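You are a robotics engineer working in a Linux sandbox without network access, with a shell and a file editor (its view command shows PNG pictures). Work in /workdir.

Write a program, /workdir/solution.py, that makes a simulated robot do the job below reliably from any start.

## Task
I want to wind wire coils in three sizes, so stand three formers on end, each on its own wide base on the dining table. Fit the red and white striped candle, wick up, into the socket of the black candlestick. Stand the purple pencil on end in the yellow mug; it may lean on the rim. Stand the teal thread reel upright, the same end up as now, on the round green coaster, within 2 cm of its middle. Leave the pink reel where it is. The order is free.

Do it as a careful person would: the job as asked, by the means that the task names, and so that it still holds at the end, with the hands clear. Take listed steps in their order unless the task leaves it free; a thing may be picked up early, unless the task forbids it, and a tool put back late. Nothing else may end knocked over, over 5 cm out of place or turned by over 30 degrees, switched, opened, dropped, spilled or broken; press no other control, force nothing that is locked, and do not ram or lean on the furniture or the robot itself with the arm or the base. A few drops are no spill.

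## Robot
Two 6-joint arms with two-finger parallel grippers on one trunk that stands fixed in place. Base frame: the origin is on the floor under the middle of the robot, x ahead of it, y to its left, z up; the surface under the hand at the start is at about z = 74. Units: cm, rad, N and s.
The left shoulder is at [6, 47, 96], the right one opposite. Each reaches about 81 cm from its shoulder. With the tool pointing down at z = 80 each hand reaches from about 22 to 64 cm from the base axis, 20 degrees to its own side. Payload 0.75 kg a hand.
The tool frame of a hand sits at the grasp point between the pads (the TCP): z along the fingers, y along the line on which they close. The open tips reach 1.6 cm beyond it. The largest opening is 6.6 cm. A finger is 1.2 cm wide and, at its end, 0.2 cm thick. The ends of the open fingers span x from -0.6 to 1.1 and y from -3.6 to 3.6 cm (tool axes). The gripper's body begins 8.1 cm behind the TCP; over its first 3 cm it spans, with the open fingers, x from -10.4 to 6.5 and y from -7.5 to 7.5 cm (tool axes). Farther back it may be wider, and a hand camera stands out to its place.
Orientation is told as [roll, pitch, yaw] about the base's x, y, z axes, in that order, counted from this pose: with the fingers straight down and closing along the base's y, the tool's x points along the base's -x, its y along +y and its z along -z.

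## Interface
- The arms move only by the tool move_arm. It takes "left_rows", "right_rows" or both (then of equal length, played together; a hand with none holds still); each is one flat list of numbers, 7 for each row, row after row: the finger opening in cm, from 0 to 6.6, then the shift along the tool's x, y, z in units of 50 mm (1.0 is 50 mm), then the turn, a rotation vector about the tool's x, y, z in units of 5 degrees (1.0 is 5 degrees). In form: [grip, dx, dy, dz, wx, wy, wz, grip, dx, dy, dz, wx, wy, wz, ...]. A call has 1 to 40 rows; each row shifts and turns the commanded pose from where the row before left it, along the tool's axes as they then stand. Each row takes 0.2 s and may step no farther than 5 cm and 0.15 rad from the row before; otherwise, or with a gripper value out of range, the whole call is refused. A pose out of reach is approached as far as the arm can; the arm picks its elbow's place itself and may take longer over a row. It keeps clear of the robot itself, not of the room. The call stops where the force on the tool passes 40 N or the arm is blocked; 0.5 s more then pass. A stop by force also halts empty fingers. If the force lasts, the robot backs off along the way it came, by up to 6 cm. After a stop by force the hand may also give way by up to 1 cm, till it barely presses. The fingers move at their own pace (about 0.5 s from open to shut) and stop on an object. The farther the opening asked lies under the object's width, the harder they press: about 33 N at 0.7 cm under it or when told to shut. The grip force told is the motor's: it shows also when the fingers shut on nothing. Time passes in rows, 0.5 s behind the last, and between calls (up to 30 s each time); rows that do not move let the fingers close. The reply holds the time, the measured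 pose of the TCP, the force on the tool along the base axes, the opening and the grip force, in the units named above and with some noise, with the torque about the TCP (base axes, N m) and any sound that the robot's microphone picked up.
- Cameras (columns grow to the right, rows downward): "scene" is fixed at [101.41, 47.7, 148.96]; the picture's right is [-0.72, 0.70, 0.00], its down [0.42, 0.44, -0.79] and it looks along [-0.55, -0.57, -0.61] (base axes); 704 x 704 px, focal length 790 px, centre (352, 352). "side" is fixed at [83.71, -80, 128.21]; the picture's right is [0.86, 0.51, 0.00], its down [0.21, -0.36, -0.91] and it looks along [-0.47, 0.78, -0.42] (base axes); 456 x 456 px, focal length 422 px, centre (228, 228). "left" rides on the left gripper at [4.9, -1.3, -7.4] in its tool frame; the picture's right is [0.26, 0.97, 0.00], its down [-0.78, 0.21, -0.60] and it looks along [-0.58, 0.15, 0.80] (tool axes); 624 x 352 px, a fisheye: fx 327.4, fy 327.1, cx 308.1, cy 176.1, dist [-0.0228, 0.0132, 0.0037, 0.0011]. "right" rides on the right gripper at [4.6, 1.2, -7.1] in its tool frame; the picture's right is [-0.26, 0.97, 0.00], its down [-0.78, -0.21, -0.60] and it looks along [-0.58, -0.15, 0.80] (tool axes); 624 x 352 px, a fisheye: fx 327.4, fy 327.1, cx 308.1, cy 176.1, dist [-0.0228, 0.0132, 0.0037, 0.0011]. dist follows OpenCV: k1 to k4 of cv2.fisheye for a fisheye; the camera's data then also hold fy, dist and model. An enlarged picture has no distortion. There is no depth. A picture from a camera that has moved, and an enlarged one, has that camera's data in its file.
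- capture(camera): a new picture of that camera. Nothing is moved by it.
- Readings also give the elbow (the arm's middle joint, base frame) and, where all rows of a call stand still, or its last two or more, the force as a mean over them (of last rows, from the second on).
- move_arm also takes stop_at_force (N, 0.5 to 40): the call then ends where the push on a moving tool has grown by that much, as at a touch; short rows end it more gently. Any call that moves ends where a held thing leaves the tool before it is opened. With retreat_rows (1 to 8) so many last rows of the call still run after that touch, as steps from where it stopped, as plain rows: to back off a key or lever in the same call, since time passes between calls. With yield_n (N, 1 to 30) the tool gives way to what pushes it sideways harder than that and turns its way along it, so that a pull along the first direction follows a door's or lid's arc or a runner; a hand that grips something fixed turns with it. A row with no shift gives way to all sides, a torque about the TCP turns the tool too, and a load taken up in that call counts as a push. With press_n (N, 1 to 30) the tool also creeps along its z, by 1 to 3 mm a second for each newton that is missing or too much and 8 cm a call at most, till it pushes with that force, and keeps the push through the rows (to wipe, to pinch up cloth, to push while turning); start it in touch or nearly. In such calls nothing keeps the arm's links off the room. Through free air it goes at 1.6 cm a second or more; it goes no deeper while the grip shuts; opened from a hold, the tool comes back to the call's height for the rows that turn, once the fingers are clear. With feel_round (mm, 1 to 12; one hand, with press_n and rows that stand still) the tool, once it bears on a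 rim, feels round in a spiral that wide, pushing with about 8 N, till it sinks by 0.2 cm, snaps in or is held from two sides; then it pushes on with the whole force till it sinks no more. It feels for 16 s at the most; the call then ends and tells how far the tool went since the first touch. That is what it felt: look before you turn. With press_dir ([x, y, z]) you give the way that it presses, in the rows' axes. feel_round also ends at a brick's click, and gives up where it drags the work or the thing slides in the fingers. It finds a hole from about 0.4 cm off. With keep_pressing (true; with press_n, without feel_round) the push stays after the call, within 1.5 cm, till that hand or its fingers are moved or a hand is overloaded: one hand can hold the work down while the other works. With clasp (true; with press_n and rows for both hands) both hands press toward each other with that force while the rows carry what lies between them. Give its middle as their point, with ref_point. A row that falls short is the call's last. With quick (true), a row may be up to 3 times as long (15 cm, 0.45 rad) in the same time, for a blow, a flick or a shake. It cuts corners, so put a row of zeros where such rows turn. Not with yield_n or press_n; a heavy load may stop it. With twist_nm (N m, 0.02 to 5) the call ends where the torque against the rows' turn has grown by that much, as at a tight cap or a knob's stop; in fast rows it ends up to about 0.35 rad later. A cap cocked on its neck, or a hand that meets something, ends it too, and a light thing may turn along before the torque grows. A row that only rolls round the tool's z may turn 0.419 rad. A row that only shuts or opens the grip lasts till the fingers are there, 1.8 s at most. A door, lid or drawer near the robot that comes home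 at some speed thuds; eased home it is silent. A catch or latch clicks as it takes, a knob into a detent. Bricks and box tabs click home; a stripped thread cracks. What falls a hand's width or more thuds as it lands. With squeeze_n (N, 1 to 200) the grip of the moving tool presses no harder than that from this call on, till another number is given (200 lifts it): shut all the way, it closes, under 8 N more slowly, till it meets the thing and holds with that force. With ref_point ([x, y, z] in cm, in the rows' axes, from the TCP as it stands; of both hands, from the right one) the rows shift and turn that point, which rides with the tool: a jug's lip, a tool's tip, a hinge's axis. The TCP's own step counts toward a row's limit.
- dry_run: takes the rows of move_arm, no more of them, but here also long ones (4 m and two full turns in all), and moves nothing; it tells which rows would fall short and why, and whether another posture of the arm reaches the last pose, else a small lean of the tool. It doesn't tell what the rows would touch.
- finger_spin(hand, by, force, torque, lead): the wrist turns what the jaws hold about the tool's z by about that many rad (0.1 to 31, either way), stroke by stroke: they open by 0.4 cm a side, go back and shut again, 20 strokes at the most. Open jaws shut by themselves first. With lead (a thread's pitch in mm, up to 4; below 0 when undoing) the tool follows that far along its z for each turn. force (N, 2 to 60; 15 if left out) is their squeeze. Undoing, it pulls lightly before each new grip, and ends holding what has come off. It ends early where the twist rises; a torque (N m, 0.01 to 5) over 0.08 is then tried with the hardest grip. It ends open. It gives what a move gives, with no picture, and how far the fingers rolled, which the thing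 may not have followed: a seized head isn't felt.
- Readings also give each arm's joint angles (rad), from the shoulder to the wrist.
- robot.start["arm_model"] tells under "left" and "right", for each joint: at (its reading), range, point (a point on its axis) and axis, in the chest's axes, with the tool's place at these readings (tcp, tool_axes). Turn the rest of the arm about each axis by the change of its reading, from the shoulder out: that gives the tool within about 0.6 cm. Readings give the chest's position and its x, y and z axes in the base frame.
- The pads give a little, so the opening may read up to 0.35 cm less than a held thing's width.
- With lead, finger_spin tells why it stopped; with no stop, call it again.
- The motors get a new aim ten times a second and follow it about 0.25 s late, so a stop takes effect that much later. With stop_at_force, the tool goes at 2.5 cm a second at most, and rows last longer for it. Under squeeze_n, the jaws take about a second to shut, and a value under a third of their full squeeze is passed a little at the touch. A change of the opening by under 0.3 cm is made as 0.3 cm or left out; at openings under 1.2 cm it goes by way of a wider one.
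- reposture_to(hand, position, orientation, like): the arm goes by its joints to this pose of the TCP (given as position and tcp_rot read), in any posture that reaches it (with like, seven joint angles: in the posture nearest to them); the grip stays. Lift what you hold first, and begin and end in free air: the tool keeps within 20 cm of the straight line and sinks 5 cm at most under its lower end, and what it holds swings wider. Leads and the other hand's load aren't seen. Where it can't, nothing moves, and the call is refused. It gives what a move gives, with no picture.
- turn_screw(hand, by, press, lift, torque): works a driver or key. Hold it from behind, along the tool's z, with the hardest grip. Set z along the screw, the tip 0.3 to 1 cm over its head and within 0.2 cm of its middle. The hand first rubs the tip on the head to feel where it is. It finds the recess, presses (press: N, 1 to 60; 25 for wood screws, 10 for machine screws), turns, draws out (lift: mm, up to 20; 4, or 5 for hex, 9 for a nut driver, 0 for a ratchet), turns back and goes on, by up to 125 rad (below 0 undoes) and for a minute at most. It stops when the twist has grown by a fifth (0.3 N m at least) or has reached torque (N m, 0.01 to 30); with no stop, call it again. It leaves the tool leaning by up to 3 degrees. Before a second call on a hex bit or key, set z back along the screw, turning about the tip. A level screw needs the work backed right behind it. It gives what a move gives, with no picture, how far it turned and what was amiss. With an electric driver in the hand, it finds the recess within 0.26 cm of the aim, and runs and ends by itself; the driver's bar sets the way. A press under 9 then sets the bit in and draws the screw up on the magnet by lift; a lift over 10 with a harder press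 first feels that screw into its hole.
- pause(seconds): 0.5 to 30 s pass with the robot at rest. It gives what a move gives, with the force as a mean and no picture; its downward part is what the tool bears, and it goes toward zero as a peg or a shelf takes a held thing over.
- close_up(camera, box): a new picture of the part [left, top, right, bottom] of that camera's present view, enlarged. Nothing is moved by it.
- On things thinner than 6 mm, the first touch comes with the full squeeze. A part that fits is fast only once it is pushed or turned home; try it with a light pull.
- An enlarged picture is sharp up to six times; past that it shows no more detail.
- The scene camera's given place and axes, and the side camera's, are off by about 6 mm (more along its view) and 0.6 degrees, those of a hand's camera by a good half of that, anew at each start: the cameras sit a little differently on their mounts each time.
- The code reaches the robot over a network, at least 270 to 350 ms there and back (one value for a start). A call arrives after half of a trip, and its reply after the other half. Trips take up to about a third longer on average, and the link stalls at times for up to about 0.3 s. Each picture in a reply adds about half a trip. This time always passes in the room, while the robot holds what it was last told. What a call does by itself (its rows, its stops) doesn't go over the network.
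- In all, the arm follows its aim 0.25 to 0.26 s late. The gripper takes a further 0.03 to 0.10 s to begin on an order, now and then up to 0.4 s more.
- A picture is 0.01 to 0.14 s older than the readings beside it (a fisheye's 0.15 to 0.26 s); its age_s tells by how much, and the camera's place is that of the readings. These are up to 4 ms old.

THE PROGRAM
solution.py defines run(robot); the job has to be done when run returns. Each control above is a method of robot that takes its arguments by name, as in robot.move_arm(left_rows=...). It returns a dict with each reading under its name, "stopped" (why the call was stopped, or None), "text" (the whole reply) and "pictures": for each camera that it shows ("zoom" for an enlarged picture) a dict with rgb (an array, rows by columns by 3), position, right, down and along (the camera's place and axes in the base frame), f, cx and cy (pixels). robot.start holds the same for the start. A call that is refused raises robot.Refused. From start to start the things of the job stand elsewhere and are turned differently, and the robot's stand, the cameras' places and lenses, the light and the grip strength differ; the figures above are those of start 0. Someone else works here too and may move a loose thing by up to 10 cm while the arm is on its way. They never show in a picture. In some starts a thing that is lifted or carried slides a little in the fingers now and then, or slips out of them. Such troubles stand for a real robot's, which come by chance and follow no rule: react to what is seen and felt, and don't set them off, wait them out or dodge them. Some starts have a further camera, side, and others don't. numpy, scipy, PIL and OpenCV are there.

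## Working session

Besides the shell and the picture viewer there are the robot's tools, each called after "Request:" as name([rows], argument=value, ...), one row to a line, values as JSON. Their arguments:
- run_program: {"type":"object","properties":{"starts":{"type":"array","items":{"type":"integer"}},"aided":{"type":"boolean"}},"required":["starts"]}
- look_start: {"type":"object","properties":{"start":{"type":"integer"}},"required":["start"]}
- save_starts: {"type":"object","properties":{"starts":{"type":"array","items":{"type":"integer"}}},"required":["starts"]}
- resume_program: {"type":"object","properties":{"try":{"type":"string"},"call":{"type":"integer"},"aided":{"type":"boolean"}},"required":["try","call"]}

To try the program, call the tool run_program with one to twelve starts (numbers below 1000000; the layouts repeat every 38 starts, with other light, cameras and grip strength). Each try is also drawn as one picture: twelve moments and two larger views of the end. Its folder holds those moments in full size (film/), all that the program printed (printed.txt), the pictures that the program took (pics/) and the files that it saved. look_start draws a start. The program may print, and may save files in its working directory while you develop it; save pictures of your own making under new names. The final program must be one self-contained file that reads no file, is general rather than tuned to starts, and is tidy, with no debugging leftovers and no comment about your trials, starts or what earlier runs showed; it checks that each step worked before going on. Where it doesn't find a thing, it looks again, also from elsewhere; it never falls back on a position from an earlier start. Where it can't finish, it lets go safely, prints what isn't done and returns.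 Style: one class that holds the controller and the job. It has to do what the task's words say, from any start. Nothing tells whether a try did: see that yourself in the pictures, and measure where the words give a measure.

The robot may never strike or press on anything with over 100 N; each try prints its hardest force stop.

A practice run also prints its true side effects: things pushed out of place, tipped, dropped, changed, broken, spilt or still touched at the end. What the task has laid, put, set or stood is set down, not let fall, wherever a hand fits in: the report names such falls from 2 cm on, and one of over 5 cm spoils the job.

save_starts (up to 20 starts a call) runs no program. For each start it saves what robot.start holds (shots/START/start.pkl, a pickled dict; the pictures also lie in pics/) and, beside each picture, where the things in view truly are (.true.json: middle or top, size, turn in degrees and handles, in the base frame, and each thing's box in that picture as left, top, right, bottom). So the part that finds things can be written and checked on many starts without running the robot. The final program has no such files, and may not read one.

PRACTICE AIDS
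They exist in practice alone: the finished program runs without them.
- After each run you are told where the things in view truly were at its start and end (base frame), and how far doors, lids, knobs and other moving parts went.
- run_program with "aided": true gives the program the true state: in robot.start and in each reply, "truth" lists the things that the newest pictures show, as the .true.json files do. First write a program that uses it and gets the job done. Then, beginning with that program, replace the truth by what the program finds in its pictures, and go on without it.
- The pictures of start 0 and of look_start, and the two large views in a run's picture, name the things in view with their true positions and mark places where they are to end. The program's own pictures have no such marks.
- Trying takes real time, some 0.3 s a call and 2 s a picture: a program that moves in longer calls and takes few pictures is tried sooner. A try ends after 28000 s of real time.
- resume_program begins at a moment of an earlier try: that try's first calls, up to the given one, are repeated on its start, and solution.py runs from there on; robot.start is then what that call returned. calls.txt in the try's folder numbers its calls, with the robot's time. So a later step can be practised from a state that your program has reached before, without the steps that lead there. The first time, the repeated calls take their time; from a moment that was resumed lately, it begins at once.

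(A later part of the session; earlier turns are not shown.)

```bash
cd /workdir; cat src/g_class*
```

```text
class Job:
    """Finds the things, drives the arms and does the job."""

    def __init__(self, robot):
        self.robot = robot
        self.rng = np.random.default_rng(0)
        start = robot.start
        self.fixed = {camera: view_of(picture)
                      for camera, picture in start['pictures'].items() if camera not in SHOULDERS}
        self.joints = {hand: joints_for(hand, read_tool(start, hand)) for hand in SHOULDERS}
        self.drives = {hand: Record(aim=self.joints[hand] + SAG / 2, sag=SAG, slack=SLACK, push=0)
                       for hand in SHOULDERS}
        self.opening = {hand: OPEN for hand in SHOULDERS}
        self.width = dict(self.opening)
        self.mounts = {hand: [] for hand in SHOULDERS}
        self.errors = {camera: unknowns(np.zeros(6), CAMERA_ERRORS) for camera in self.fixed}
        self.errors.update({hand: unknowns(np.zeros(15), ARM_ERRORS) for hand in SHOULDERS})
        self.table = unknowns([TABLE], 1.0)
        self.stays = {}
        self.shots = []
        self.missing = set(SHAPES)
        self.way_out = None
        self.taken_from = {}

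    # ------------------------------------------------------------------------ what is where

    @property
    def level(self):
        return self.table.x[..., 0]

    def arm(self, hand, joints=None):
        return arm_at(hand, self.joints[hand] if joints is None else joints, self.errors[hand].x)

    def posture(self, hand, tool):
        return joints_for(hand, tool, self.errors[hand].x)

    def pose_of(self, stay, joints):
        thing = thing_at(stay.name, stay.x[..., :3], stay.x[..., 3:])
        return carried(self.arm(stay.hand, joints[stay.hand]).tool, thing) if stay.hand else thing

    def thing(self, name):
        return self.pose_of(self.stays[name], self.joints)

    def others(self, name):
        return [self.thing(other) for other in self.stays if other != name]

    def holding(self, name):
        """The hand that holds a thing, or None."""
        return self.stays[name].hand if name in self.stays else None

    def load(self, hand):
        """What a hand holds, in its tool axes, or None."""
        return next((thing_at(stay.name, stay.x[:3], stay.x[3:])
                     for stay in self.stays.values() if stay.hand == hand), None)

    def borne(self, name):
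        """Whether a hand, the table or its holder can be bearing a thing where it seems to be."""
        thing = self.thing(name)
        foot = min(along(thing, [0, thing.shape.length]), key=lambda end: end[2])
        if self.holding(name) or -1.5 < foot[2] - self.level < 4:
            return True
        return name in self.taken_from and length(foot - self.seats(name)[0, :3, 3]) < 4

    def begin_stay(self, thing, shift, turn, hand=None, facing_known=True):
        """Note that a thing is now about here, in a hand or not, and stays so until it is moved."""
        floor = None
        if hand:
            thing = carried(np.linalg.inv(self.arm(hand).tool), thing)
        elif thing.name not in RODS or abs(thing.axis[2]) < 0.5:
            floor = 0.0
            if thing.name == 'teal reel' and 'coaster' in self.stays:
                coaster = self.thing('coaster')
                if length((thing.centre - coaster.centre)[:2]) < coaster.shape.radius:
                    floor = coaster.shape.length
        pinch = thing.centre + (UP - thing.centre) @ thing.axis * thing.axis
        self.stays[thing.name] = Record(
            **vars(unknowns([*thing.centre, *thing.axis], np.repeat([shift, turn], 3))),
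            name=thing.name, hand=hand, floor=floor, pinch=pinch * [1, 0, 1], sighted=False,
            facing=self.stays[thing.name].facing if facing_known else 0.0)

    def mount(self, hand):
        """How far a hand's camera sits from its given place."""
        return np.median(self.mounts[hand] or [np.zeros(3)], axis=0)

    def correction(self, shot):
        """The move that takes a shot's camera from its given place to its true one."""
        errors = self.errors[shot.camera].x
        turn = rotation(errors[..., -3:])
        if shot.camera in self.fixed:
            eye = self.fixed[shot.camera].eye
            return frame(turn, eye + errors[..., :3] - turn @ eye)
        hand, joints = shot.camera, shot.joints[shot.camera]
        return (self.arm(hand, joints).tool @ frame(turn, self.mount(hand))
                @ np.linalg.inv(arm_at(hand, joints).tool))

    def misfits(self, stays):
        """How far the stays are from their sightings, and from resting or being pinched."""
        for shot in self.shots:
            back = np.linalg.inv(self.correction(shot))
            for sighting in shot.sightings:
                thing, seen = carried(back, self.pose_of(sighting.stay, shot.joints)), sighting.seen
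                sense = np.sign(thing.axis[0] @ seen.axis)
                misfit = (np.hstack([thing.centre - seen.centre, sense * thing.axis - seen.axis])
                          @ sighting.weight)
                sighting.misfit = length(misfit[0])
                yield damped(misfit)
        for stay in stays:
            centre, axis = stay.x[:, :3], unit(stay.x[:, 3:])
            if stay.hand:
                yield damped(np.hstack([np.cross(stay.pinch - centre, axis) / 0.15,
                                        axis[:, 1:2] / 0.015]))
            elif stay.floor is not None:
                upright = stay.expected[5] > 0.7
                height = self.level + stay.floor + rest_height(SHAPES[stay.name], upright)
                yield damped(np.column_stack([(centre[:, 2] - height) / 0.04,
                                              (axis[:, :2] if upright else axis[:, 2]) / 0.002]))

    def adjust(self):
        """Fit all unknowns to all sightings, by Gauss-Newton steps."""
        stays = list({id(sighting.stay): sighting.stay
                      for shot in self.shots for sighting in shot.sightings}.values())
        blocks = [self.table, *self.errors.values(), *stays]
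        x = np.concatenate([block.x for block in blocks])
        cuts = np.cumsum([len(block.x) for block in blocks])[:-1]

        def assign(values):
            for block, part in zip(blocks, np.split(values, cuts, axis=-1)):
                block.x = part

        for _ in range(8):
            assign(x + 1e-5 * np.eye(len(x) + 1, len(x), -1))
            misfit = np.hstack([*((block.x - block.expected) / block.spread for block in blocks),
                                *self.misfits(stays)])
            slopes = (misfit[1:] - misfit[0]) / 1e-5
            step = np.linalg.solve(slopes @ slopes.T, slopes @ misfit[0])
            x = x - step
            if length(step @ slopes) < 0.3:
                break
        assign(x)

    # ------------------------------------------------------------------------ looking

    def shot(self, camera, picture):
        view = view_of(picture)
        if camera in SHOULDERS:
            own = corrected(view, np.linalg.inv(arm_at(camera, self.joints[camera]).tool))
            if self.width[camera] > OPEN - 0.1 and len(self.mounts[camera]) < 7:
                self.mounts[camera] += find_fingers(own, self.rng)
            view.hand = Record(eye=own.eye + self.mount(camera), axes=own.axes,
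                               width=self.width[camera])
        return Record(camera=camera, view=view, joints=dict(self.joints), sightings=[])

    def capture(self, camera):
        return self.shot(camera, self.robot.capture(camera=camera)['pictures'][camera])

    def enlarge(self, camera, middle, half):
        size = self.fixed[camera].size
        half = min(half, size.min() / 2)
        middle = np.clip(middle, half, size - half)
        box = [float(edge) for edge in (*(middle - half), *(middle + half))]
        return self.shot(camera, self.robot.close_up(camera=camera, box=box)['pictures']['zoom'])

    def close_ups(self, names):
        """An enlarged shot of these things from each fixed camera that has them in view."""
        things = [self.thing(name) for name in names]
        points = np.array([end + way * (thing.shape.radius + 1.5) for thing in things
                           for end in along(thing, [0, thing.shape.length])
                           for way in (*np.eye(3), *-np.eye(3))])
        shots = []
        for camera, view in self.fixed.items():
            pixels = project(view, points)
            if in_picture(view, pixels).any():
                low, high = np.clip([pixels.min(0), pixels.max(0)], 0, view.size)
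                shots.append(self.enlarge(camera, (low + high) / 2, max(*(high - low) / 2, 60)))
        return shots

    def calibrating_shots(self, hand):
        return [shot for shot in self.shots if shot.camera == hand and len(shot.sightings) > 1]

    def calibrated(self, hand):
        return len(self.calibrating_shots(hand)) >= 5 and len(self.mounts[hand]) >= 3

    def doubt(self, camera):
        """By what angle a camera's aim may still be off."""
        if camera in self.fixed:
            return 0.01
        return max(0.015, 0.1 * 0.6 ** len(self.calibrating_shots(camera)))

    def track(self, shots, names):
        """Sight known things where they are expected, and adjust."""
        news = {}
        for shot in shots:
            correction, doubt = self.correction(shot), self.doubt(shot.camera)
            view, back = corrected(shot.view, correction), np.linalg.inv(correction)
            for stay in [self.stays[name] for name in names if name in self.stays]:
                guess, others = self.pose_of(stay, shot.joints), self.others(stay.name)
                if not in_picture(view, project(view, along(guess, guess.shape.h))).any():
                    continue
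                shift, turn = (0.2, 0.01) if stay.sighted else stay.spread[2:4]
                sighting = measure(view, guess, shift + doubt * length(guess.centre - view.eye),
                                   turn + doubt, others, self.rng)
                if sighting is None:
                    continue
                blur = np.eye(6) + np.repeat([0.03, 0.002], 3)[:, None] ** 2 * sighting.information
                values, vectors = np.linalg.eigh(sighting.information @ np.linalg.inv(blur))
                sighting.weight = np.kron(np.eye(2), back[:3, :3]) @ vectors * np.abs(values) ** 0.5
                sighting.seen, sighting.stay = carried(back, sighting.thing), stay
                sighting.sure = sighting.support > 0.5 and doubt < 0.02
                if stay.name in RODS and stay.floor is not None:
                    stay.facing += facing(view, sighting.thing)
                if not shot.sightings:
                    self.shots.append(Record(**vars(shot) | dict(view=None)))
                shot.sightings.append(sighting)
                news.setdefault(stay.name, []).append(sighting)
        self.adjust()
        self.missing -= {name for name in news if self.accept(self.stays[name], news[name])}

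    def accept(self, stay, sightings):
        """Whether fresh sightings show the thing; the false ones among them are dropped.

        Turns its stay end for end, or begins a new one, where they call for it.
        """
        if stay.facing < 0:
            stay.x[3:] *= -1
            stay.expected[3:] *= -1
            stay.facing *= -1
        best = max(sightings, key=lambda sighting: sighting.support)
        if stay.sighted and best.sure and best.misfit > MISFIT:
            sense = np.sign(best.thing.axis @ self.thing(stay.name).axis)
            self.begin_stay(thing_at(stay.name, best.thing.centre, sense * best.thing.axis),
                            3, 0.2, stay.hand)
            stay = self.stays[stay.name]
            for sighting in sightings:
                sighting.stay = stay
            self.adjust()
        shown = (sum(one.support for one in sightings if one.misfit < MISFIT) > 0.45
                 and self.borne(stay.name))
        for sighting in sightings:
            if not shown or sighting.misfit > MISFIT:
                sighting.weight = np.zeros((6, 6))
        stay.sighted |= shown
        return shown

    def search(self, shots, name):
        """Look for a thing in its holder and all over the table; begin a stay where it is."""
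        best, others = None, self.others(name)
        seated = guesses_in(self.thing(JOBS[name].holder), name) if name in self.taken_from else []
        for shot in shots:
            view = corrected(shot.view, self.correction(shot))
            for guess in [*seated, *guesses_on_table(view, name, self.level)]:
                lying = name in RODS and guess.axis[2] == 0
                shift = 2.5 if lying else 0.5 + 0.4 * guess.shape.radius
                turn = 0.02 if guess.axis[2] == 1 else 0.12
                sighting = measure(view, guess, shift, turn, others, self.rng)
                if sighting is None:
                    continue
                ray = sighting.thing.centre - view.eye
                stretch = (guess.centre - view.eye)[2] / ray[2]
                hidden = 0 if any(guess is one for one in seated) else max(0.5 - sighting.shown, 0)
                score = (sighting.support * (1 - 1.5 * hidden)
                         - 2 * abs(stretch - 1) - abs(sighting.thing.axis[2] - guess.axis[2]))
                if score > (best.score + 0.03 if best else 0.35):
                    best = Record(score=score, thing=thing_at(name, view.eye + stretch * ray,
                                                              sighting.thing.axis))
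                if score > 0.7:
                    break
        if best:
            self.begin_stay(best.thing, 1.5, 0.1, facing_known=False)
            self.track(shots, [name])

    def examine(self, shots):
        """Track the things in the shots, and search these for the loose ones that are missing."""
        self.track(shots, list(self.stays))
        for name in SHAPES:
            if name in self.missing and not self.holding(name):
                self.search(shots, name)

    def free_hands(self, point):
        """The hands that hold nothing, the nearer to the point first."""
        return sorted((hand for hand in SHOULDERS if not self.load(hand)),
                      key=lambda hand: length(SHOULDERS[hand] - point))

    def further_looks(self, names):
        """Shots for finding things that are missing, each set from elsewhere than the last."""
        for name in names:
            if name in self.missing and name in self.stays:
                yield self.close_ups([name])
                for hand in self.free_hands(self.thing(name).centre)[:1] * 2:
                    if name in self.missing:
                        yield [self.look_at(hand, self.thing(name).centre, 22)]
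        for hand in SHOULDERS:
            self.park(hand)
        yield [self.capture(camera) for camera in self.fixed]
        for camera, view in self.fixed.items():
            for middle in product((0.3, 0.7), repeat=2):
                yield [self.enlarge(camera, middle * view.size, 0.3 * view.size.min())]
        for y, x in product((-15, 15, -50, 50), (30, 60)):
            spot = np.array([x, y, self.level])
            yield [self.look_at(self.free_hands(spot)[0], spot, 35)]

    def find(self, names):
        """Go on looking until all of these things show."""
        looks = self.further_looks(names)
        while self.missing & set(names) and (shots := next(looks, None)) is not None:
            self.examine(shots)
        self.require(names)

    def require(self, names):
        lost = sorted(self.missing & set(names))
        if lost:
            raise RuntimeError(f'the {" and the ".join(lost)} could not be seen')

    def survey(self, names):
        """Find out anew where the loose things are, these ones without fail."""
        self.missing = set(SHAPES) - {name for name, stay in self.stays.items() if stay.hand}
        hands = [hand for hand in SHOULDERS if self.calibrated(hand)
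                 and length(self.joints[hand] - PARKED[hand]) > 0.2]
        self.examine([self.capture(camera) for camera in (*self.fixed, *hands)])
        self.find(names)

    def look_at(self, hand, target, distance):
        """A shot of a point by a hand's camera, in a posture unlike those of its earlier shots."""
        self.park(other_hand(hand))
        bearing, slant, roll, farther = self.rng.uniform(
            [0, 2.1, 0, 0], [2 * np.pi, 3.1, 2 * np.pi, 20], (2000, 4)).T
        aim = rotation(np.outer(bearing, UP)) @ rotation(np.outer(slant, LEFT))
        turns = aim @ rotation(np.outer(roll, UP)) @ rotation(0.52 * LEFT)
        origins = target - (distance + farther - 10)[:, None] * aim[:, :, 2]
        postures = self.posture(hand, frame(turns, origins))
        cost = (strain(postures) + 0.02 * farther
                + 0.25 * np.abs(postures - self.joints[hand]).max(1))
        for shot in self.calibrating_shots(hand)[-5:]:
            unlike = (postures - shot.joints[hand]) / [0.3, 0.3, 0.4, 0.7, 0.5, 1]
            cost += np.exp(-unlike ** 2).sum(1)
        best = np.argsort(cost)[:300]
        gaps = self.clearance(hand, postures[best])
        cost = cost[best] + 10 * crowding(gaps, 8) + BARRED * (gaps < 3)
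        if cost.min() < BARRED:
            self.opening[hand] = OPEN
            self.travel(hand, postures[best[cost.argmin()]])
        return self.capture(hand)

    def calibrate(self, hand):
        """Find an arm's errors and its camera's seat by looking at the things from five sides."""
        for _ in range(10):
            if self.calibrated(hand):
                return
            middle = np.mean([self.thing(name).centre for name in self.stays], axis=0)
            self.examine([self.look_at(hand, middle + 0.15 * (SHOULDERS[hand] - middle) * LEFT, 32)])
        raise RuntimeError(f'the {hand} arm could not be calibrated')

    # ------------------------------------------------------------------------ planning

    def clearance(self, hand, postures, opening=None, load=None, touch=()):
        """The least gap between an arm, with its load, and anything else.

        Fingers and load may touch what is named in touch.
        """
        load = load or self.load(hand)
        balls = hand_balls(opening or self.width[hand])
        if load:
            spine = along(load, np.linspace(0, load.shape.length, int(load.shape.length / 2) + 1))
            balls = np.vstack([balls, np.insert(spine, 3, load.shape.radius, axis=1)])
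        arm = self.arm(hand, postures[..., None, :])
        forearm = arm.elbow + np.linspace(0, 1, 6)[:, None] * (arm.wrist - arm.elbow)
        points = np.concatenate([forearm, placed(arm.tool, balls[:, :3])], axis=-2)
        radii = np.r_[np.full(6, 5.0), balls[:, 3]]
        body = 6 + len(BODY_BALLS)
        other = self.arm(other_hand(hand))
        robot = [(other.shoulder, other.elbow, 7), (other.elbow, other.wrist, 5),
                 (*placed(other.tool, np.outer([-HAND - 5, TIP], UP)), 11),
                 *((shoulder - 13 * UP, shoulder + 5 * UP, 10) for shoulder in SHOULDERS.values())]
        gaps = [('table', points[..., 2] - self.level),
                ('robot', length(points - np.clip(points, *SHELF))),
                *(('robot', cylinder_gap(points, *part)) for part in robot),
                *((thing.name, cylinder_gap(points, *part))
                  for thing in self.others(load and load.name) for part in bulk_of(thing))]
        least = [(gap - radii)[..., :body if name in touch else None].min(-1) for name, gap in gaps]
        for link in ((arm.shoulder, arm.elbow, 5), (arm.elbow, forearm[..., 4:5, :], 2)):
            least.append((cylinder_gap(points, *link) - radii)[..., 6:].min(-1) + 3)
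        return np.min(least, axis=0)

    def line_cost(self, hand, tools, way, **contact):
        """The cost of moving the tool straight between each frame and that frame shifted by way."""
        line = shifted(tools[..., None, :, :], np.linspace(0, 1, 4)[:, None] * way[..., None, :])
        postures = self.posture(hand, line)
        jump = np.abs(np.diff(postures, axis=-2)).max((-2, -1))
        cost = strain(postures).max(-1) + BARRED * (jump > 0.5)
        open_ = cost < BARRED
        gap = self.clearance(hand, postures[open_], **contact).min(-1)
        cost[open_] += crowding(gap, 2.5) + BARRED * (gap < 0)
        return cost

    def seat_costs(self, hand, load, seats):
        """The cost of lowering a load onto each seat and of drawing the open hand back."""
        job, tools = JOBS[load.name], seats @ end_frame(load)
        return self.line_cost(hand, tools, (job.rim - job.floor + HOVER) * UP, load=load,
                              opening=OPEN, touch=('table', job.holder))

    def plan_grasp(self, thing, seats):
        """The best grasp from which the thing can be set onto one of the seats, or None."""
        best = Record(cost=BARRED)
        tools, dislike = grasps_of(thing)
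        contact = dict(opening=approach_opening(thing), touch=('table', thing.name))
        backwards = -tools[:, :3, 2]
        upwards = unit(UP - tools[:, :3, 1] * tools[:, 2:3, 1])
        for hand in SHOULDERS:
            ways = APPROACH * np.array([unit(upwards + 0.5 * backwards), backwards])
            costs = self.line_cost(hand, tools, ways, **contact) + dislike + [[0], [0.1]]
            for index in np.argsort(costs.min(0)):
                cost, way = costs[:, index].min(), ways[costs[:, index].argmin(), index]
                if cost >= best.cost:
                    break
                load = carried(np.linalg.inv(tools[index]), thing)
                cost += self.seat_costs(hand, load, seats).min()
                if cost < best.cost:
                    best = Record(cost=cost, hand=hand, index=index, way=way, tool=tools[index])
        return best if best.cost < BARRED else None

    def route(self, hand, goal):
        """Postures that lead to the goal by two points on the way, well clear of everything."""
        ends = np.array([self.joints[hand], goal])
        least = min(self.clearance(hand, ends).min() - 0.3, 0.3)

        def paths(trials, count):
            offsets = np.zeros((len(trials), 4, 6))
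            offsets[:, 1:3] = 0.35 * trials[:, 1:].reshape(-1, 2, 6) * [1, 1, 1, 2, 1.5, 2]
            offsets[:, 1:3, 1] -= 0.3 * np.abs(trials[:, :1])
            corners = ends[0] + np.outer([0, 0.15, 0.85, 1], ends[1] - ends[0]) + offsets
            corners[:, 1:3] = np.clip(corners[:, 1:3], LOWEST + 0.05, HIGHEST)
            legs = np.linspace(corners[:, :-1], corners[:, 1:], count, endpoint=False, axis=2)
            return np.concatenate([legs.reshape(len(trials), -1, 6), corners[:, -1:]], axis=1)

        def score(trials):
            postures = paths(trials, 8)
            gaps = self.clearance(hand, postures)
            steps = (length(np.diff(self.arm(hand, postures).tool[..., :3, 3], axis=1)) / 30
                     + length(np.diff(postures, axis=1)) / 2)
            near = crowding(np.minimum(gaps[:, 1:], gaps[:, :-1]), 6)
            return -(steps * (1 + 2 * near)).sum(1) - 20 * np.maximum(least - gaps.min(1), 0)

        direct = paths(np.zeros((1, 13)), 30)[0]
        if self.clearance(hand, direct).min() > 5:
            return direct
        for size in (0.5, 0.9, 1.4):
            stages = [(size, 60), (size / 2, 40), (size / 4, 40), (size / 8, 30)]
            path = paths(climb(score, 13, stages, self.rng)[None], 30)[0]
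            if self.clearance(hand, path).min() >= least:
                return path
        raise RuntimeError(f'the {hand} arm has no free way')

    # ------------------------------------------------------------------------ moving

    def play(self, hand, aims):
        """Send the arm through these aims for its joints, one to a row where a row can do it."""
        drive = self.drives[hand]
        corners = np.vstack([drive.aim, aims])
        aims = np.vstack([np.linspace(last, aim, int(share / 0.9) + 2)[1:]
                          for last, aim, share in zip(corners, aims, row_shares(hand, corners))])
        for part in np.array_split(aims, -(-len(aims) // 40)):
            tools = arm_at(hand, np.vstack([drive.aim, part])).tool
            steps = np.linalg.inv(tools[:-1]) @ tools[1:]
            turns = Rotation.from_matrix(steps[:, :3, :3]).as_rotvec(degrees=True)
            rows = np.insert(np.hstack([steps[:, :3, 3], turns]) / 5, 0, self.opening[hand], axis=1)
            reply = self.robot.move_arm(**{f'{hand}_rows': rows.ravel().tolist()})
            self.joints = {side: joints_for(side, read_tool(reply, side)) for side in SHOULDERS}
            drive.aim = self.joints[hand] if reply['stopped'] else part[-1]
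            self.width[hand], load = reply[f'{hand}_width'], self.load(hand)
            if load and self.width[hand] < 0.6 * load.shape.radius:
                self.begin_stay(fallen(self.thing(load.name), self.level), 3, 0.3)
                raise RuntimeError(f'the {load.name} has slipped out of the fingers')
            if reply['stopped']:
                raise RuntimeError(f'the {hand} arm was {reply["stopped"]}')

    def follow(self, hand, path, speed, free=True):
        """Move along closely spaced postures, gently at both ends, leading each joint's friction.

        A slow move through free air tells how much lead the joints need. Moves into touch that
        follow each other push the harder the more the earlier ones fell short.
        """
        drive = self.drives[hand]
        progress = np.r_[0, np.cumsum(row_shares(hand, path) / speed + 1e-9)]
        rows = np.arange(int(progress[-1] + 3.5))
        ramp = np.minimum(np.minimum((rows + 1) / 3, (len(rows) - rows) / 4), 1)
        stations = np.cumsum(ramp) * progress[-1] / ramp.sum()
        postures = np.column_stack([np.interp(stations, progress, joint) for joint in path.T])
        push = 0 if free else drive.push
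        sense = before = np.clip((drive.aim - path[0] - drive.sag) / drive.slack, -1, 1)
        aims, turning_point = [], path[0]
        for posture in postures:
            moving = np.abs(posture - turning_point) > 0.001
            sense = np.where(moving, np.sign(posture - turning_point), sense)
            turning_point = np.where(moving, posture, turning_point)
            aims.append(posture + drive.sag + sense * drive.slack + push)
        self.play(hand, np.array([*aims, aims[-1]]))
        short = path[-1] - self.joints[hand]
        drive.push = 0 if free else np.clip(push + 0.5 * short, -0.06, 0.06)
        if speed == SLOW and free:
            lesson = 0.65 * np.clip(short, -0.02, 0.02) * (np.abs(sense) == 1)
            reversal = np.abs(sense - before) / 4
            drive.slack = np.clip(drive.slack + reversal * lesson * sense, 0.5 * SLACK, 1.6 * SLACK)
            drive.sag = np.clip(drive.sag + (1 - reversal) * lesson, SAG - 0.04, SAG + 0.04)

    def travel(self, hand, goal):
        if np.abs(goal - self.joints[hand]).max() > 0.05:
            self.follow(hand, self.route(hand, goal), BRISK)

    def park(self, hand):
        if not self.load(hand):
            self.opening[hand] = OPEN
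            self.travel(hand, PARKED[hand])

    def reach(self, hand, tool, free=True, weave=0):
        """Move the tool slowly and straight to a frame, or weaving across that line."""
        now, shares = self.arm(hand).tool, np.linspace(0, 1, 60)[:, None]
        turn = Rotation.from_matrix(tool[:3, :3] @ now[:3, :3].T).as_rotvec()
        aside = weave * np.sin(10 * np.pi * shares) * heading(3 * np.pi * shares[:, 0])
        path = self.posture(hand, frame(rotation(shares * turn) @ now[:3, :3],
                                        now[:3, 3] + shares * (tool - now)[:3, 3] + aside))
        if np.any(np.abs(np.diff(path, axis=0)) > 0.06) or path[-1, 2] < 0.1:
            raise RuntimeError(f'the {hand} arm cannot get there in a straight line')
        self.follow(hand, path, GROPING if weave else SLOW, free)

    def grip(self, hand, opening):
        self.opening[hand] = opening
        self.play(hand, np.tile(self.drives[hand].aim, (3, 1)))
```

```bash
cd /workdir; cat src/h_job* src/x_run*; cat dev/build.py
```

```text
    # ------------------------------------------------------------------------ the job

    def seats(self, name):
        return seats_in(self.thing(JOBS[name].holder), JOBS[name])

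    def spare_seats(self, name):
        """Frames for putting a thing down on the table, somewhere between the things."""
        shape, count = SHAPES[name], 300
        corners = [other.centre for other in self.others(name)] + [self.taken_from[name][:3, 3]]
        spots = self.rng.dirichlet(np.full(len(corners), 0.3), count) @ corners
        spots[:, 2] = self.level + rest_height(shape, name not in RODS) + 0.1
        turns = rotation(np.outer(circle(count), UP)) @ rotation((name in RODS) * np.pi / 2 * LEFT)
        turns[::2] = turns[::2] @ rotation(np.pi * UP)
        return frame(turns, spots - shape.centre * turns[:, :, 2])

    def in_place(self, name):
        """Whether a thing was last seen standing in or on its holder."""
        job = JOBS[name]
        if {name, job.holder} & self.missing or self.holding(name):
            return False
        thing, holder = self.thing(name), self.thing(job.holder)
        if name == 'pencil':
            to_mouth = along(holder, job.rim) - thing.centre
            return (abs(thing.axis[2]) > 0.5 and to_mouth[2] > -1
                    and length(np.cross(to_mouth, thing.axis)) < holder.shape.radius + 0.5)
        gap = along(thing, 0) - along(holder, job.floor)
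        return thing.axis[2] > 0.98 and length(gap[:2]) < 1.5 and abs(gap[2]) < 1

    def pick(self, name):
        """Grasp a thing so that it can go to its holder, or failing that to a better place."""
        thing = self.thing(name)
        self.taken_from[name] = shifted(np.eye(4), thing.centre)
        grasp = (self.plan_grasp(thing, self.seats(name))
                 or self.plan_grasp(thing, self.spare_seats(name)))
        if grasp is None:
            raise RuntimeError(f'no hand can take the {name}')
        hand, tool, opening = grasp.hand, grasp.tool, approach_opening(thing)
        self.park(other_hand(hand))
        self.opening[hand] = OPEN
        self.travel(hand, self.posture(hand, shifted(tool, grasp.way)))
        self.way_out = hand, self.arm(hand).tool
        for leeway, shares in ((2, [0.7, 0.45]), (1, [0.3, 0.15]), (0.5, [0])):
            self.missing.add(name)
            self.examine([self.capture(camera) for camera in (*self.fixed, hand)])
            self.require([name])
            planned, tool = tool, grasps_of(self.thing(name))[0][grasp.index]
            cost = self.line_cost(hand, tool[None], grasp.way, opening=opening,
                                  touch=('table', name))
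            if length(hand_span(tool) - hand_span(planned)).max() > leeway or cost >= BARRED:
                raise RuntimeError(f'the {name} is not as it was')
            self.opening[hand] = opening
            for share in shares:
                self.reach(hand, shifted(tool, share * grasp.way), free=share > 0)
        self.grip(hand, 0)
        if abs(self.width[hand] + 0.15 - 2 * thing.shape.radius) > 0.4:
            raise RuntimeError(f'the fingers did not close on the {name}')
        self.begin_stay(self.thing(name), 0.5, 0.1, hand)
        self.taken_from[name] = self.arm(hand).tool @ np.linalg.inv(end_frame(self.load(hand)))
        self.lift(hand, shifted(tool, 1.2 * UP), 0.85 * grasp.way)

    def lift(self, hand, tool, way):
        """Raise a load to a frame and on by way, drawing it aside first if something is over it."""
        self.reach(hand, tool)
        draws = np.multiply.outer(np.arange(0, 10, 1.5), heading(circle(12))).reshape(-1, 3)
        ends = shifted(tool, draws)
        cost = (self.line_cost(hand, ends, -draws, touch=['table']) + 0.2 * length(draws)
                + self.line_cost(hand, ends, way, touch=['table']))
        if draws[cost.argmin()].any():
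            self.reach(hand, ends[cost.argmin()])
        self.way_out = hand, shifted(ends[cost.argmin()], way)
        self.back_out()

    def place(self, name):
        """Carry a held thing over its holder and set it in, or else put it down."""
        hand, job, seats = self.holding(name), JOBS[name], self.seats(name)
        load = self.load(hand)
        hovers = shifted(seats @ end_frame(load), (job.rim - job.floor + HOVER) * UP)
        postures = self.posture(hand, hovers)
        costs = self.seat_costs(hand, load, seats) + 0.1 * length(postures - self.joints[hand])
        if costs.min() >= BARRED:
            self.put_aside(name)
            return
        self.park(other_hand(hand))
        self.travel(hand, postures[costs.argmin()])
        self.way_out = hand, self.arm(hand).tool
        self.lower(name, costs.argmin())
        self.release(max(guesses_in(self.thing(job.holder), name),
                         key=lambda rest: rest.axis @ self.thing(name).axis))

    def lower(self, name, index):
        """Lower a held thing, under watch, from over its holder onto the seat of that index."""
        hand, job = self.holding(name), JOBS[name]
        depth = job.rim - job.floor

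        def offset():
            gap = self.arm(hand).tool @ np.linalg.inv(end) - seat
            return Record(aside=length(gap[:2, 3]), height=gap[2, 3], askew=length(gap[:3, 2]))

        def hold_at(height, weave=0):
            self.reach(hand, shifted(seat @ end, height * UP), height > depth, weave)
            print('      offset', offset())  # DEV
            return offset()

        for dip in np.linspace(1.1, 2.5, 10):
            self.watch(name)
            seat, end = self.seats(name)[index], end_frame(self.load(hand))
            now = offset()
            if now.aside > 5 or now.askew > 0.4:
                raise RuntimeError(f'the {name} or the {job.holder} has shifted')
            lined_up = now.aside < job.aside + 0.5 and now.askew < job.askew + 0.08
            if lined_up and now.height < job.short:
                return
            if not lined_up or now.height > depth + 2.5:
                if now.height < depth + 1:
                    self.reach(hand, shifted(self.arm(hand).tool, (depth + 4 - now.height) * UP))
                hold_at(depth + 3)
                hold_at(depth + 1.7)
                continue
            if now.height > depth - 0.3:
                for height in (0.8, 0.6, 0.45):
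                    if hold_at(depth + height).aside < job.aside:
                        break
                if job.weave:
                    hold_at(depth - 0.8, job.weave)
                if depth > 0 and hold_at(depth - dip).height > depth - 0.5:
                    continue
            for _ in range(job.pushes):
                if hold_at(-0.15).height < 0.1:
                    break
        raise RuntimeError(f'the {name} did not go into place')

    def watch(self, name):
        """Measure anew how a held thing sits in the fingers, and where its holder is."""
        hand, names = self.holding(name), [name, JOBS[name].holder]
        self.begin_stay(self.thing(name), 0.7, 0.1, hand)
        self.missing.update(names)
        self.track([*self.close_ups(names), self.capture(hand)], names)
        if name in self.missing:
            self.begin_stay(self.thing(name), 2, 0.4, hand)
        if self.missing & set(names):
            self.examine([self.capture(camera) for camera in (*self.fixed, hand)])
            self.find(names)

    def put_aside(self, name):
        """Put a held thing down on the table, if possible where it can be taken to its holder."""
        hand = self.holding(name)
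        load = self.load(hand)
        tools = np.array([*self.spare_seats(name), self.taken_from[name]]) @ end_frame(load)
        costs = self.line_cost(hand, tools, HOVER * UP, opening=approach_opening(load),
                               touch=['table'])
        free = [tools[index] for index in np.argsort(costs)[:12] if costs[index] < BARRED]
        if not free:
            raise RuntimeError(f'there is no room to put the {name} down')
        tool = next((tool for tool in free
                     if self.plan_grasp(carried(tool, load), self.seats(name))), free[0])
        self.travel(hand, self.posture(hand, shifted(tool, HOVER * UP)))
        self.way_out = hand, self.arm(hand).tool
        self.reach(hand, shifted(tool, UP))
        self.reach(hand, tool, free=False)
        self.release(fallen(self.thing(name), self.level))

    def release(self, thing):
        """Stop pushing, let a thing come to rest as given, and draw the fingers back."""
        hand = self.holding(thing.name)
        tool = self.arm(hand).tool
        self.reach(hand, tool)
        self.begin_stay(thing, 1, 0.25 if thing.name == 'pencil' else 0.06)
        self.way_out = hand, shifted(tool, -6 * tool[:3, 2] + UP)
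        self.grip(hand, approach_opening(thing) + 2 * abs(thing.axis[2]) * (thing.name in RODS))
        self.back_out()

    def back_out(self):
        """Leave the neighbourhood of a thing by the way noted for it."""
        if self.way_out:
            (hand, tool), self.way_out = self.way_out, None
            if self.opening[hand] == 0 and not self.load(hand):
                self.grip(hand, self.width[hand] + 1.5)
            self.reach(hand, tool)

    def step(self, name):
        """Bring one thing to its place from whatever state it is in."""
        self.find([name, JOBS[name].holder])
        if not self.holding(name):
            for hand in SHOULDERS:
                self.calibrate(hand)
            self.pick(name)
        self.place(name)

    def attempt(self, action, *arguments):
        try:
            action(*arguments)
        except (RuntimeError, self.robot.Refused) as trouble:
            print(f'Trouble: {trouble}.')

    def settle(self, name):
        """Work at a thing until it is seen in its place; let go of it safely if it never is."""
        for _ in range(6):
            if self.in_place(name):
                return
            self.attempt(self.step, name)
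            self.attempt(self.back_out)
            self.attempt(self.survey, [name, JOBS[name].holder])
        for _ in range(3):
            if self.holding(name):
                self.attempt(self.put_aside, name)
                self.attempt(self.back_out)

    def run(self):
        self.attempt(self.survey, list(SHAPES))
        undone = list(JOBS)
        for _ in range(2):
            for name in undone:
                self.settle(name)
            self.attempt(self.survey, [*JOBS, *(job.holder for job in JOBS.values())])
            undone = [name for name in JOBS if not self.in_place(name)]
            if not undone:
                break
        for hand in SHOULDERS:
            self.attempt(self.park, hand)
        print(f'Not in place: {", ".join(undone)}.' if undone else 'All three stand in place.')


def run(robot):
    Job(robot).run()
import sys,glob
mode=sys.argv[1] if len(sys.argv)>1 else 'dev'
src=''.join(open(f).read() for f in sorted(glob.glob('/workdir/src/[a-x]_*.py')))
if mode=='final':
    src=''.join(l for l in src.splitlines(True) if not l.rstrip().endswith('# DEV'))
else:
    res=(f'/workdir/out/state_{sys.argv[2]}.pkl',open(sys.argv[3]).read()) if mode=='resume' else None
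    src+=f'\nRESUME = {res!r}\n'
    src+=f'\nNO_SIDE = {"noside" in sys.argv}\n'+open('/workdir/dev/hooks.py').read()
compile(src,'solution.py','exec')
open('/workdir/solution.py','w').write(src)
if mode=='final':
    for i,l in enumerate(src.splitlines(),1):
        if len(l)>100: print('long',i,len(l))
print('built',mode,len(src.splitlines()))
```

```bash
cd /workdir; cat src/d_vision*
```

```text
# ---------------------------------------------------------------------------- pictures

def view_of(picture):
    """A picture with its camera, and with its colours balanced so that the table is white."""
    rgb = picture['rgb'].astype(np.float32) / 255
    axes = Rotation.from_matrix([picture['right'], picture['down'], picture['along']])
    view = Record(size=np.array(rgb.shape[1::-1]), eye=np.array(picture['position']),
                  axes=axes.as_matrix(), centre=np.array([picture['cx'], picture['cy']]) - 0.5,
                  f=np.array([picture['f'], picture.get('fy', picture['f'])]),
                  dist=picture['dist'] if picture.get('model') == 'fisheye' else None, hand=None)
    table = sample(rgb, project(view, plane((25, 75), (-70, 70), 1, TABLE))).reshape(-1, 3)
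    pale = table[(table.max(1) > 0.5) & (table.min(1) > 0.72 * table.max(1))]
    view.rgb = rgb / (np.median(pale, axis=0) if len(pale) > 20 else 0.9)
    view.hsv = cv2.cvtColor(cv2.GaussianBlur(view.rgb, (0, 0), 0.7), cv2.COLOR_RGB2HSV)
    view.dbg = []  # DEV
    return view


def corrected(view, move):
    """The view with its camera moved."""
    return Record(**vars(view) | dict(eye=placed(move, view.eye), axes=turned(move, view.axes)))


def colour_mask(view, colour):
    (h0, h1), (s0, s1), (v0, v1) = COLOURS[colour]
    hue, saturation, value = cv2.split(view.hsv)
    mask = (((hue - h0) % 360 <= h1 - h0) & (saturation >= s0) & (saturation <= s1)
            & (value >= v0) & (value <= v1))
    if colour == 'yellow':
        # The glaze mirrors the table, but the rim is always yellower than what is around it.
        # The yellow ring on the green coaster is left out.
        around = cv2.GaussianBlur(np.dstack([saturation * value, colour_mask(view, 'green')]),
                                  (0, 0), max(4, view.f[0] / 150))
        mask &= (saturation * value > around[..., 0] + 0.02) & (around[..., 1] < 0.2)
    return mask.astype(np.float32)


def project(view, points):
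    local = (points - view.eye) @ view.axes.T
    plane = local[..., :2] / np.maximum(local[..., 2:], 1e-3)
    if view.dist is not None:
        angle = np.arctan(length(plane))[..., None]
        plane = unit(plane) * angle * np.polyval([*view.dist[::-1], 1], angle ** 2)
    return view.centre + view.f * plane


def in_picture(view, pixels):
    return np.all((pixels >= 4) & (pixels <= view.size - 5), axis=-1)


def sample(image, pixels):
    """Image values at a two-dimensional array of pixels; zero outside the picture."""
    grid = np.clip(pixels, -9, 9999).astype(np.float32)
    return cv2.remap(image, grid[..., 0], grid[..., 1], cv2.INTER_LINEAR)


def first_hit(thing, eye, targets):
    """For rays from the eye through the targets (at 1): depth and segment of the first hit."""
    shape = thing.shape
    start, rays = eye - along(thing, 0), targets - eye
    h0, dh = start @ thing.axis, (rays @ thing.axis)[:, None]
    slope = np.diff(shape.r) / np.diff(shape.h)
    r0, dr = shape.r[:-1] + slope * (h0 - shape.h[:-1]), slope * dh
    a = (rays ** 2).sum(1)[:, None] - dh ** 2 - dr ** 2 + 1e-9
    b = (rays @ start)[:, None] - h0 * dh - r0 * dr
    square = b ** 2 - a * (start @ start - h0 ** 2 - r0 ** 2)
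    depth = (np.multiply.outer([-1, 1], np.sqrt(np.abs(square))) - b) / a
    share = (h0 + depth * dh - shape.h[:-1]) / np.diff(shape.h)
    depth = np.where((square >= 0) & (share >= 0) & (share <= 1) & (depth > 0), depth, np.inf)
    return depth.min(axis=(0, 2)), depth.min(0).argmin(1)


def shows_colour(thing, eye, targets):
    depth, segment = first_hit(thing, eye, targets)
    return np.isfinite(depth) & thing.shape.coloured[segment]


def behind_fingers(view, points):
    """Which points a hand's own fingers hide from its camera."""
    if view.hand is None:
        return np.zeros(len(points), bool)
    eye, rays = view.hand.eye, (points - view.eye) @ view.axes.T @ view.hand.axes
    z = np.arange(FINGER_SECTIONS[0, 0], TIP, 0.2)
    share = (z - eye[2]) / rays[:, 2:]
    x, y = eye[0] + share * rays[:, :1], np.abs(eye[1] + share * rays[:, 1:2]) - view.hand.width / 2
    x0, x1, y0, y1 = (np.interp(z, FINGER_SECTIONS[:, 0], edge) for edge in FINGER_SECTIONS.T[1:])
    return ((share > 0) & (share < 1) & (x0 < x) & (x < x1) & (y0 < y) & (y < y1)).any(1)


def in_sight(view, points, others):
    """Which points lie in the picture, behind neither the fingers nor the other things."""
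    return np.all([in_picture(view, project(view, points)), ~behind_fingers(view, points),
                   *(first_hit(other, view.eye, points)[0] > 0.995 for other in others)], axis=0)


def outline(thing, eye, step):
    """Points that bound a thing's colour as seen from the eye, with their outward normals.

    The third result tells which of them lie on a flank rather than on a ring.
    """
    shape, to_eye = thing.shape, eye - along(thing, 0)
    side = unit(np.cross(thing.axis, to_eye))
    front = np.cross(side, thing.axis)
    points, tangents, flank = [], [], []
    for h, r in zip(shape.h, shape.r):
        angle = circle(int(2 * np.pi * r / step))[:, None]
        points.append(along(thing, h) + r * (np.cos(angle) * front + np.sin(angle) * side))
        tangents.append(np.cos(angle) * side - np.sin(angle) * front)
        flank += [False] * len(angle)
    for i, sign in product(np.flatnonzero(shape.coloured), (-1, 1)):
        dh, dr = shape.h[i + 1] - shape.h[i], shape.r[i + 1] - shape.r[i]
        cosine = (shape.r[i] + dr / dh * (to_eye @ thing.axis - shape.h[i])) / (to_eye @ front)
        if abs(cosine) < 1:
            out = cosine * front + sign * np.sqrt(1 - cosine ** 2) * side
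            line = unit(dh * thing.axis + dr * out)
            steps = np.arange(step / 2, np.hypot(dh, dr), step)[:, None]
            points.append(along(thing, shape.h[i]) + shape.r[i] * out + steps * line)
            tangents.append(np.tile(line, (len(steps), 1)))
            flank += [True] * len(steps)
    points = np.vstack(points)
    normals = unit(np.cross(np.vstack(tangents), points - eye))
    sense = (shows_colour(thing, eye, points - 0.003 * normals).astype(int)
             - shows_colour(thing, eye, points + 0.003 * normals))
    keep = sense != 0
    return points[keep], (normals * sense[:, None])[keep], np.array(flank)[keep]


def match_colour(view, mask, guess, shift, turn, others, rng):
    """Move the guess, by about shift and turn or by whole stripes, onto its colour."""
    shape, eye = guess.shape, view.eye
    sight = unit(guess.centre - eye)
    side = unit(np.cross(guess.axis, sight))
    scatter = 2 * (np.outer(np.arange(600), [0.7549, 0.5698]) % 1) - 1
    probes = (along(guess, np.linspace(2 * shape.centre - shape.length, shape.length, 600))
              + (1.2 * shape.radius + 0.3) * scatter @ [side, np.cross(sight, side)])
    depth, segment = first_hit(guess, eye, probes)
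    hit = np.isfinite(depth)
    probes[hit] = eye + (probes[hit] - eye) * depth[hit, None]
    inside = hit & shape.coloured[segment]
    around = ~inside * (1 + hit)
    inside, around = inside / max(inside.sum(), 1), around / around.sum()
    bare = colour_mask(view, 'pale') * (1 - mask)
    shown = in_sight(view, probes, others)
    pivot = probes[shown].mean(0) if shown.any() else guess.centre

    def moves(trials):
        turns = rotation(turn * trials[..., 3:])
        return frame(turns, pivot - turns @ pivot + shift * trials[..., :3])

    def cover(frames):
        pixels = project(view, placed(frames[:, None], probes))
        return sample(mask, pixels) @ (inside - around) - 0.3 * sample(bare, pixels) @ inside

    move = moves(climb(lambda trials: cover(moves(trials)) - 0.01 * length(trials) ** 2, 6,
                       [(0.6, 500), (0.25, 250), (0.1, 200), (0.04, 150)], rng))
    stripes = np.arange(-2, 3)
    slides = move @ shifted(np.eye(4), np.outer(STRIPE * stripes, guess.axis))
    return carried(slides[np.argmax(cover(slides) - 0.025 * np.abs(stripes))], guess)


def find_edges(view, mask, pixels, normals, reach, sheen):
    """How far along each normal the thing ends, to a fraction of a pixel; nan if nowhere.

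    An edge counts if the thing's colour shows within sheen pixels inside it and not outside.
    """
    offsets = np.arange(-reach - sheen - 2, reach + 5.1, 0.5)
    lines = pixels[:, None] + offsets[:, None] * normals[:, None]
    coloured = uniform_filter1d(sample(mask, lines), 4, axis=1)
    inner = maximum_filter1d(coloured, 2 * sheen + 1, axis=1, origin=sheen)
    colours = sample(view.rgb, lines)
    change = np.roll(colours, -2, axis=1) - np.roll(colours, 2, axis=1)
    strength = length(change) * inner * (1 - np.roll(coloured, -6, axis=1))
    score = np.where(np.abs(offsets) <= reach, strength * (1 - 0.4 * np.abs(offsets) / reach), -1)
    rows, coarse = np.arange(len(pixels))[:, None], score.argmax(1)[:, None]
    window = coarse + np.arange(-5, 6)
    slope = (np.diff(colours[rows, window], axis=1) * unit(change[rows, coarse])).sum(2)
    weight = np.maximum(slope - 0.4 * slope.max(1, keepdims=True), 0) + 1e-9
    edge = (weight * (offsets[window][:, 1:] - 0.25)).sum(1) / weight.sum(1)
    clear = strength[rows, coarse][:, 0] > 0.07
    return np.where(clear & in_picture(view, pixels + edge[:, None] * normals), edge, np.nan)


def measure(view, guess, shift, turn, others, rng):
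    """Fit a thing's outline near a guess that is good to about shift and turn.

    Gives a sighting: the fitted thing, the information on its centre and axis, and the share
    of its outline that the picture supports. Gives None where the thing does not show.
    """
    shape, eye = guess.shape, view.eye
    mask = colour_mask(view, shape.colour)
    thing = matched = match_colour(view, mask, guess, shift, turn, others, rng)
    pixel = length(thing.centre - eye) / view.f[0]
    noise = np.hypot(0.35 * pixel, 0.008 + 0.005 * shape.radius)
    # Blur and facets make rings and flanks look a little larger or smaller than they are.
    swell = np.hypot(0.4 * pixel, [0.01, 0.02])
    prior = np.r_[np.full(3, 1 / shift), np.full(3, 1 / turn), 1 / swell] ** 2
    for reach in (0.4, 0.25, 0.12, 0.06, 0.06):
        points, normals, flank = outline(thing, eye, max(1.5 * pixel, 0.07))
        shown = in_sight(view, points, others)
        if shown.sum() < 15:
            return None
        points, normals, flank = points[shown], normals[shown], flank[shown]
        pixels = project(view, points)
        stretch = (project(view, points + 0.01 * normals) - pixels) / 0.01
        gaps = find_edges(view, mask, pixels, unit(stretch), int(reach / pixel) + 3,
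                          int(min(0.3 * shape.radius, 0.5) / pixel) + 3) / length(stretch)
        found, gaps = np.isfinite(gaps), np.nan_to_num(gaps)
        h = (points - thing.centre) @ thing.axis[:, None]
        spokes = points - thing.centre - h * thing.axis
        jacobian = np.column_stack([normals, h * normals - normals @ thing.axis[:, None] * spokes,
                                    ~flank, flank])
        rigid = 1e4 * np.r_[0, 0, 0, thing.axis, 0, 0]
        pull = np.r_[matched.centre - thing.centre, guess.axis - thing.axis, 0, 0]
        step = np.zeros(8)
        for tolerance in np.geomspace(max(reach / 2, noise), max(reach / 8, noise), 4):
            misfit = np.abs(gaps - jacobian @ step)
            weights = found / (1 + (misfit / (2 * tolerance)) ** 2) ** 2 / (3 * noise) ** 2
            normal = jacobian.T @ (weights[:, None] * jacobian)
            step = np.linalg.solve(normal + np.diag(prior) + np.outer(rigid, rigid),
                                   jacobian.T @ (weights * gaps) + prior * pull)
        thing = thing_at(thing.name, thing.centre + step[:3], thing.axis + step[3:6])
    agree = found & (misfit < 2.5 * noise)
    if agree.mean() < 0.33 or agree.sum() < max(12, 0.12 * len(shown)):
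        return None
    information = normal[:6, :6] - normal[:6, 6:] @ np.linalg.solve(
        normal[6:, 6:] + np.diag(prior[6:]), normal[6:, :6])
    view.__dict__.setdefault('dbg', []).append((pixels, agree, found))  # DEV
    return Record(thing=thing, information=information, support=agree.mean(), shown=shown.mean())


def facing(view, rod):
    """Area of cream that speaks for a rod's ends lying this way round rather than the other."""
    shape = rod.shape
    side = unit(np.cross(rod.axis, rod.centre - view.eye))
    probes = (along(rod, np.arange(-3, shape.length + 3, 0.1))[:, None]
              + np.arange(-shape.radius, shape.radius, 0.1)[:, None] * side)
    cream = sample(colour_mask(view, 'cream'), project(view, probes)).ravel()
    this, other = (np.isfinite(first_hit(way, view.eye, probes.reshape(-1, 3))[0])
                   for way in (rod, thing_at(rod.name, rod.centre, -rod.axis)))
    return 0.01 * (cream[this].sum() - cream[other].sum())


@cache
def top_views(name):
    """The axes that a thing can have on the table, and a matching filter for each."""
    count = 36 if name in RODS else 6
    axes = heading(circle(2 * count)[:count]) if name in RODS or 'reel' in name else [UP]
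    half = CELL * (45 if name == 'candle' else 27)
    probes = plane((-half, half + CELL / 2), (-half, half + CELL / 2), CELL, 0)
    filters = []
    for axis in axes:
        inside = shows_colour(thing_at(name, np.zeros(3), axis), 999 * UP + 1, probes.reshape(-1, 3))
        inside = inside.reshape(probes.shape[:2]).astype(np.float32)
        around = cv2.dilate(inside, np.ones((7, 7))) - inside
        filters.append(inside / inside.sum() - around / around.sum())
    return axes, filters


def guesses_on_table(view, name, level):
    """Poses on the table at which the thing's colour shows in its shape, the likeliest first."""
    shape, (axes, filters) = SHAPES[name], top_views(name)
    height = 0.6 if name == 'candlestick' else rest_height(shape, name not in RODS)
    grid = plane((5, 100), (-115, 115), CELL, level + height)
    plan = sample(colour_mask(view, shape.colour), project(view, grid))
    matches = np.array([cv2.filter2D(plan, -1, one) for one in filters])
    best = matches.max(0)
    for _ in range(4):
        row, column = np.unravel_index(best.argmax(), best.shape)
        if best[row, column] < 0.2:
            return
        lying = axes[matches[:, row, column].argmax()]
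        for axis in [UP, lying] if 'reel' in name else [lying]:
            rise = rest_height(shape, axis[2] > 0.7) - height
            yield thing_at(name, grid[row, column] + rise * UP, axis)
        best[length(grid - grid[row, column]) < 5] = 0


def find_fingers(view, rng):
    """How far a hand's camera sits from its given place, from a view (in tool axes) of the
    open fingers. Gives a list of that shift, empty where they do not stand out."""
    points, normals = [], []
    for side, edge in product((1, -1), (0, 1, 3)):
        a, b = FINGER[edge:edge + 2] * [1, side, 1]
        points.append(np.linspace(a, b, 14)[1:-1])
        normals.append(side * unit(np.cross(b - a, points[-1] - view.eye)))
    points, normals = np.vstack(points), np.vstack(normals)
    light = np.clip(cv2.GaussianBlur(view.rgb.max(2), (0, 0), 1), 0.3, 0.7) / 0.4

    def contrast(shifts):
        seen = points - shifts[:, None]
        return np.mean([sample(light, project(view, seen + reach * normals))
                        - sample(light, project(view, seen - reach * normals))
                        for reach in (0.03, 0.1, 0.3)], axis=(0, 2))

    shift = climb(contrast, 3, [(0.4, 900), (0.2, 400), (0.1, 300), (0.04, 200), (0.015, 200)], rng)
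    return [shift] if contrast(shift[None])[0] > 0.6 else []
```

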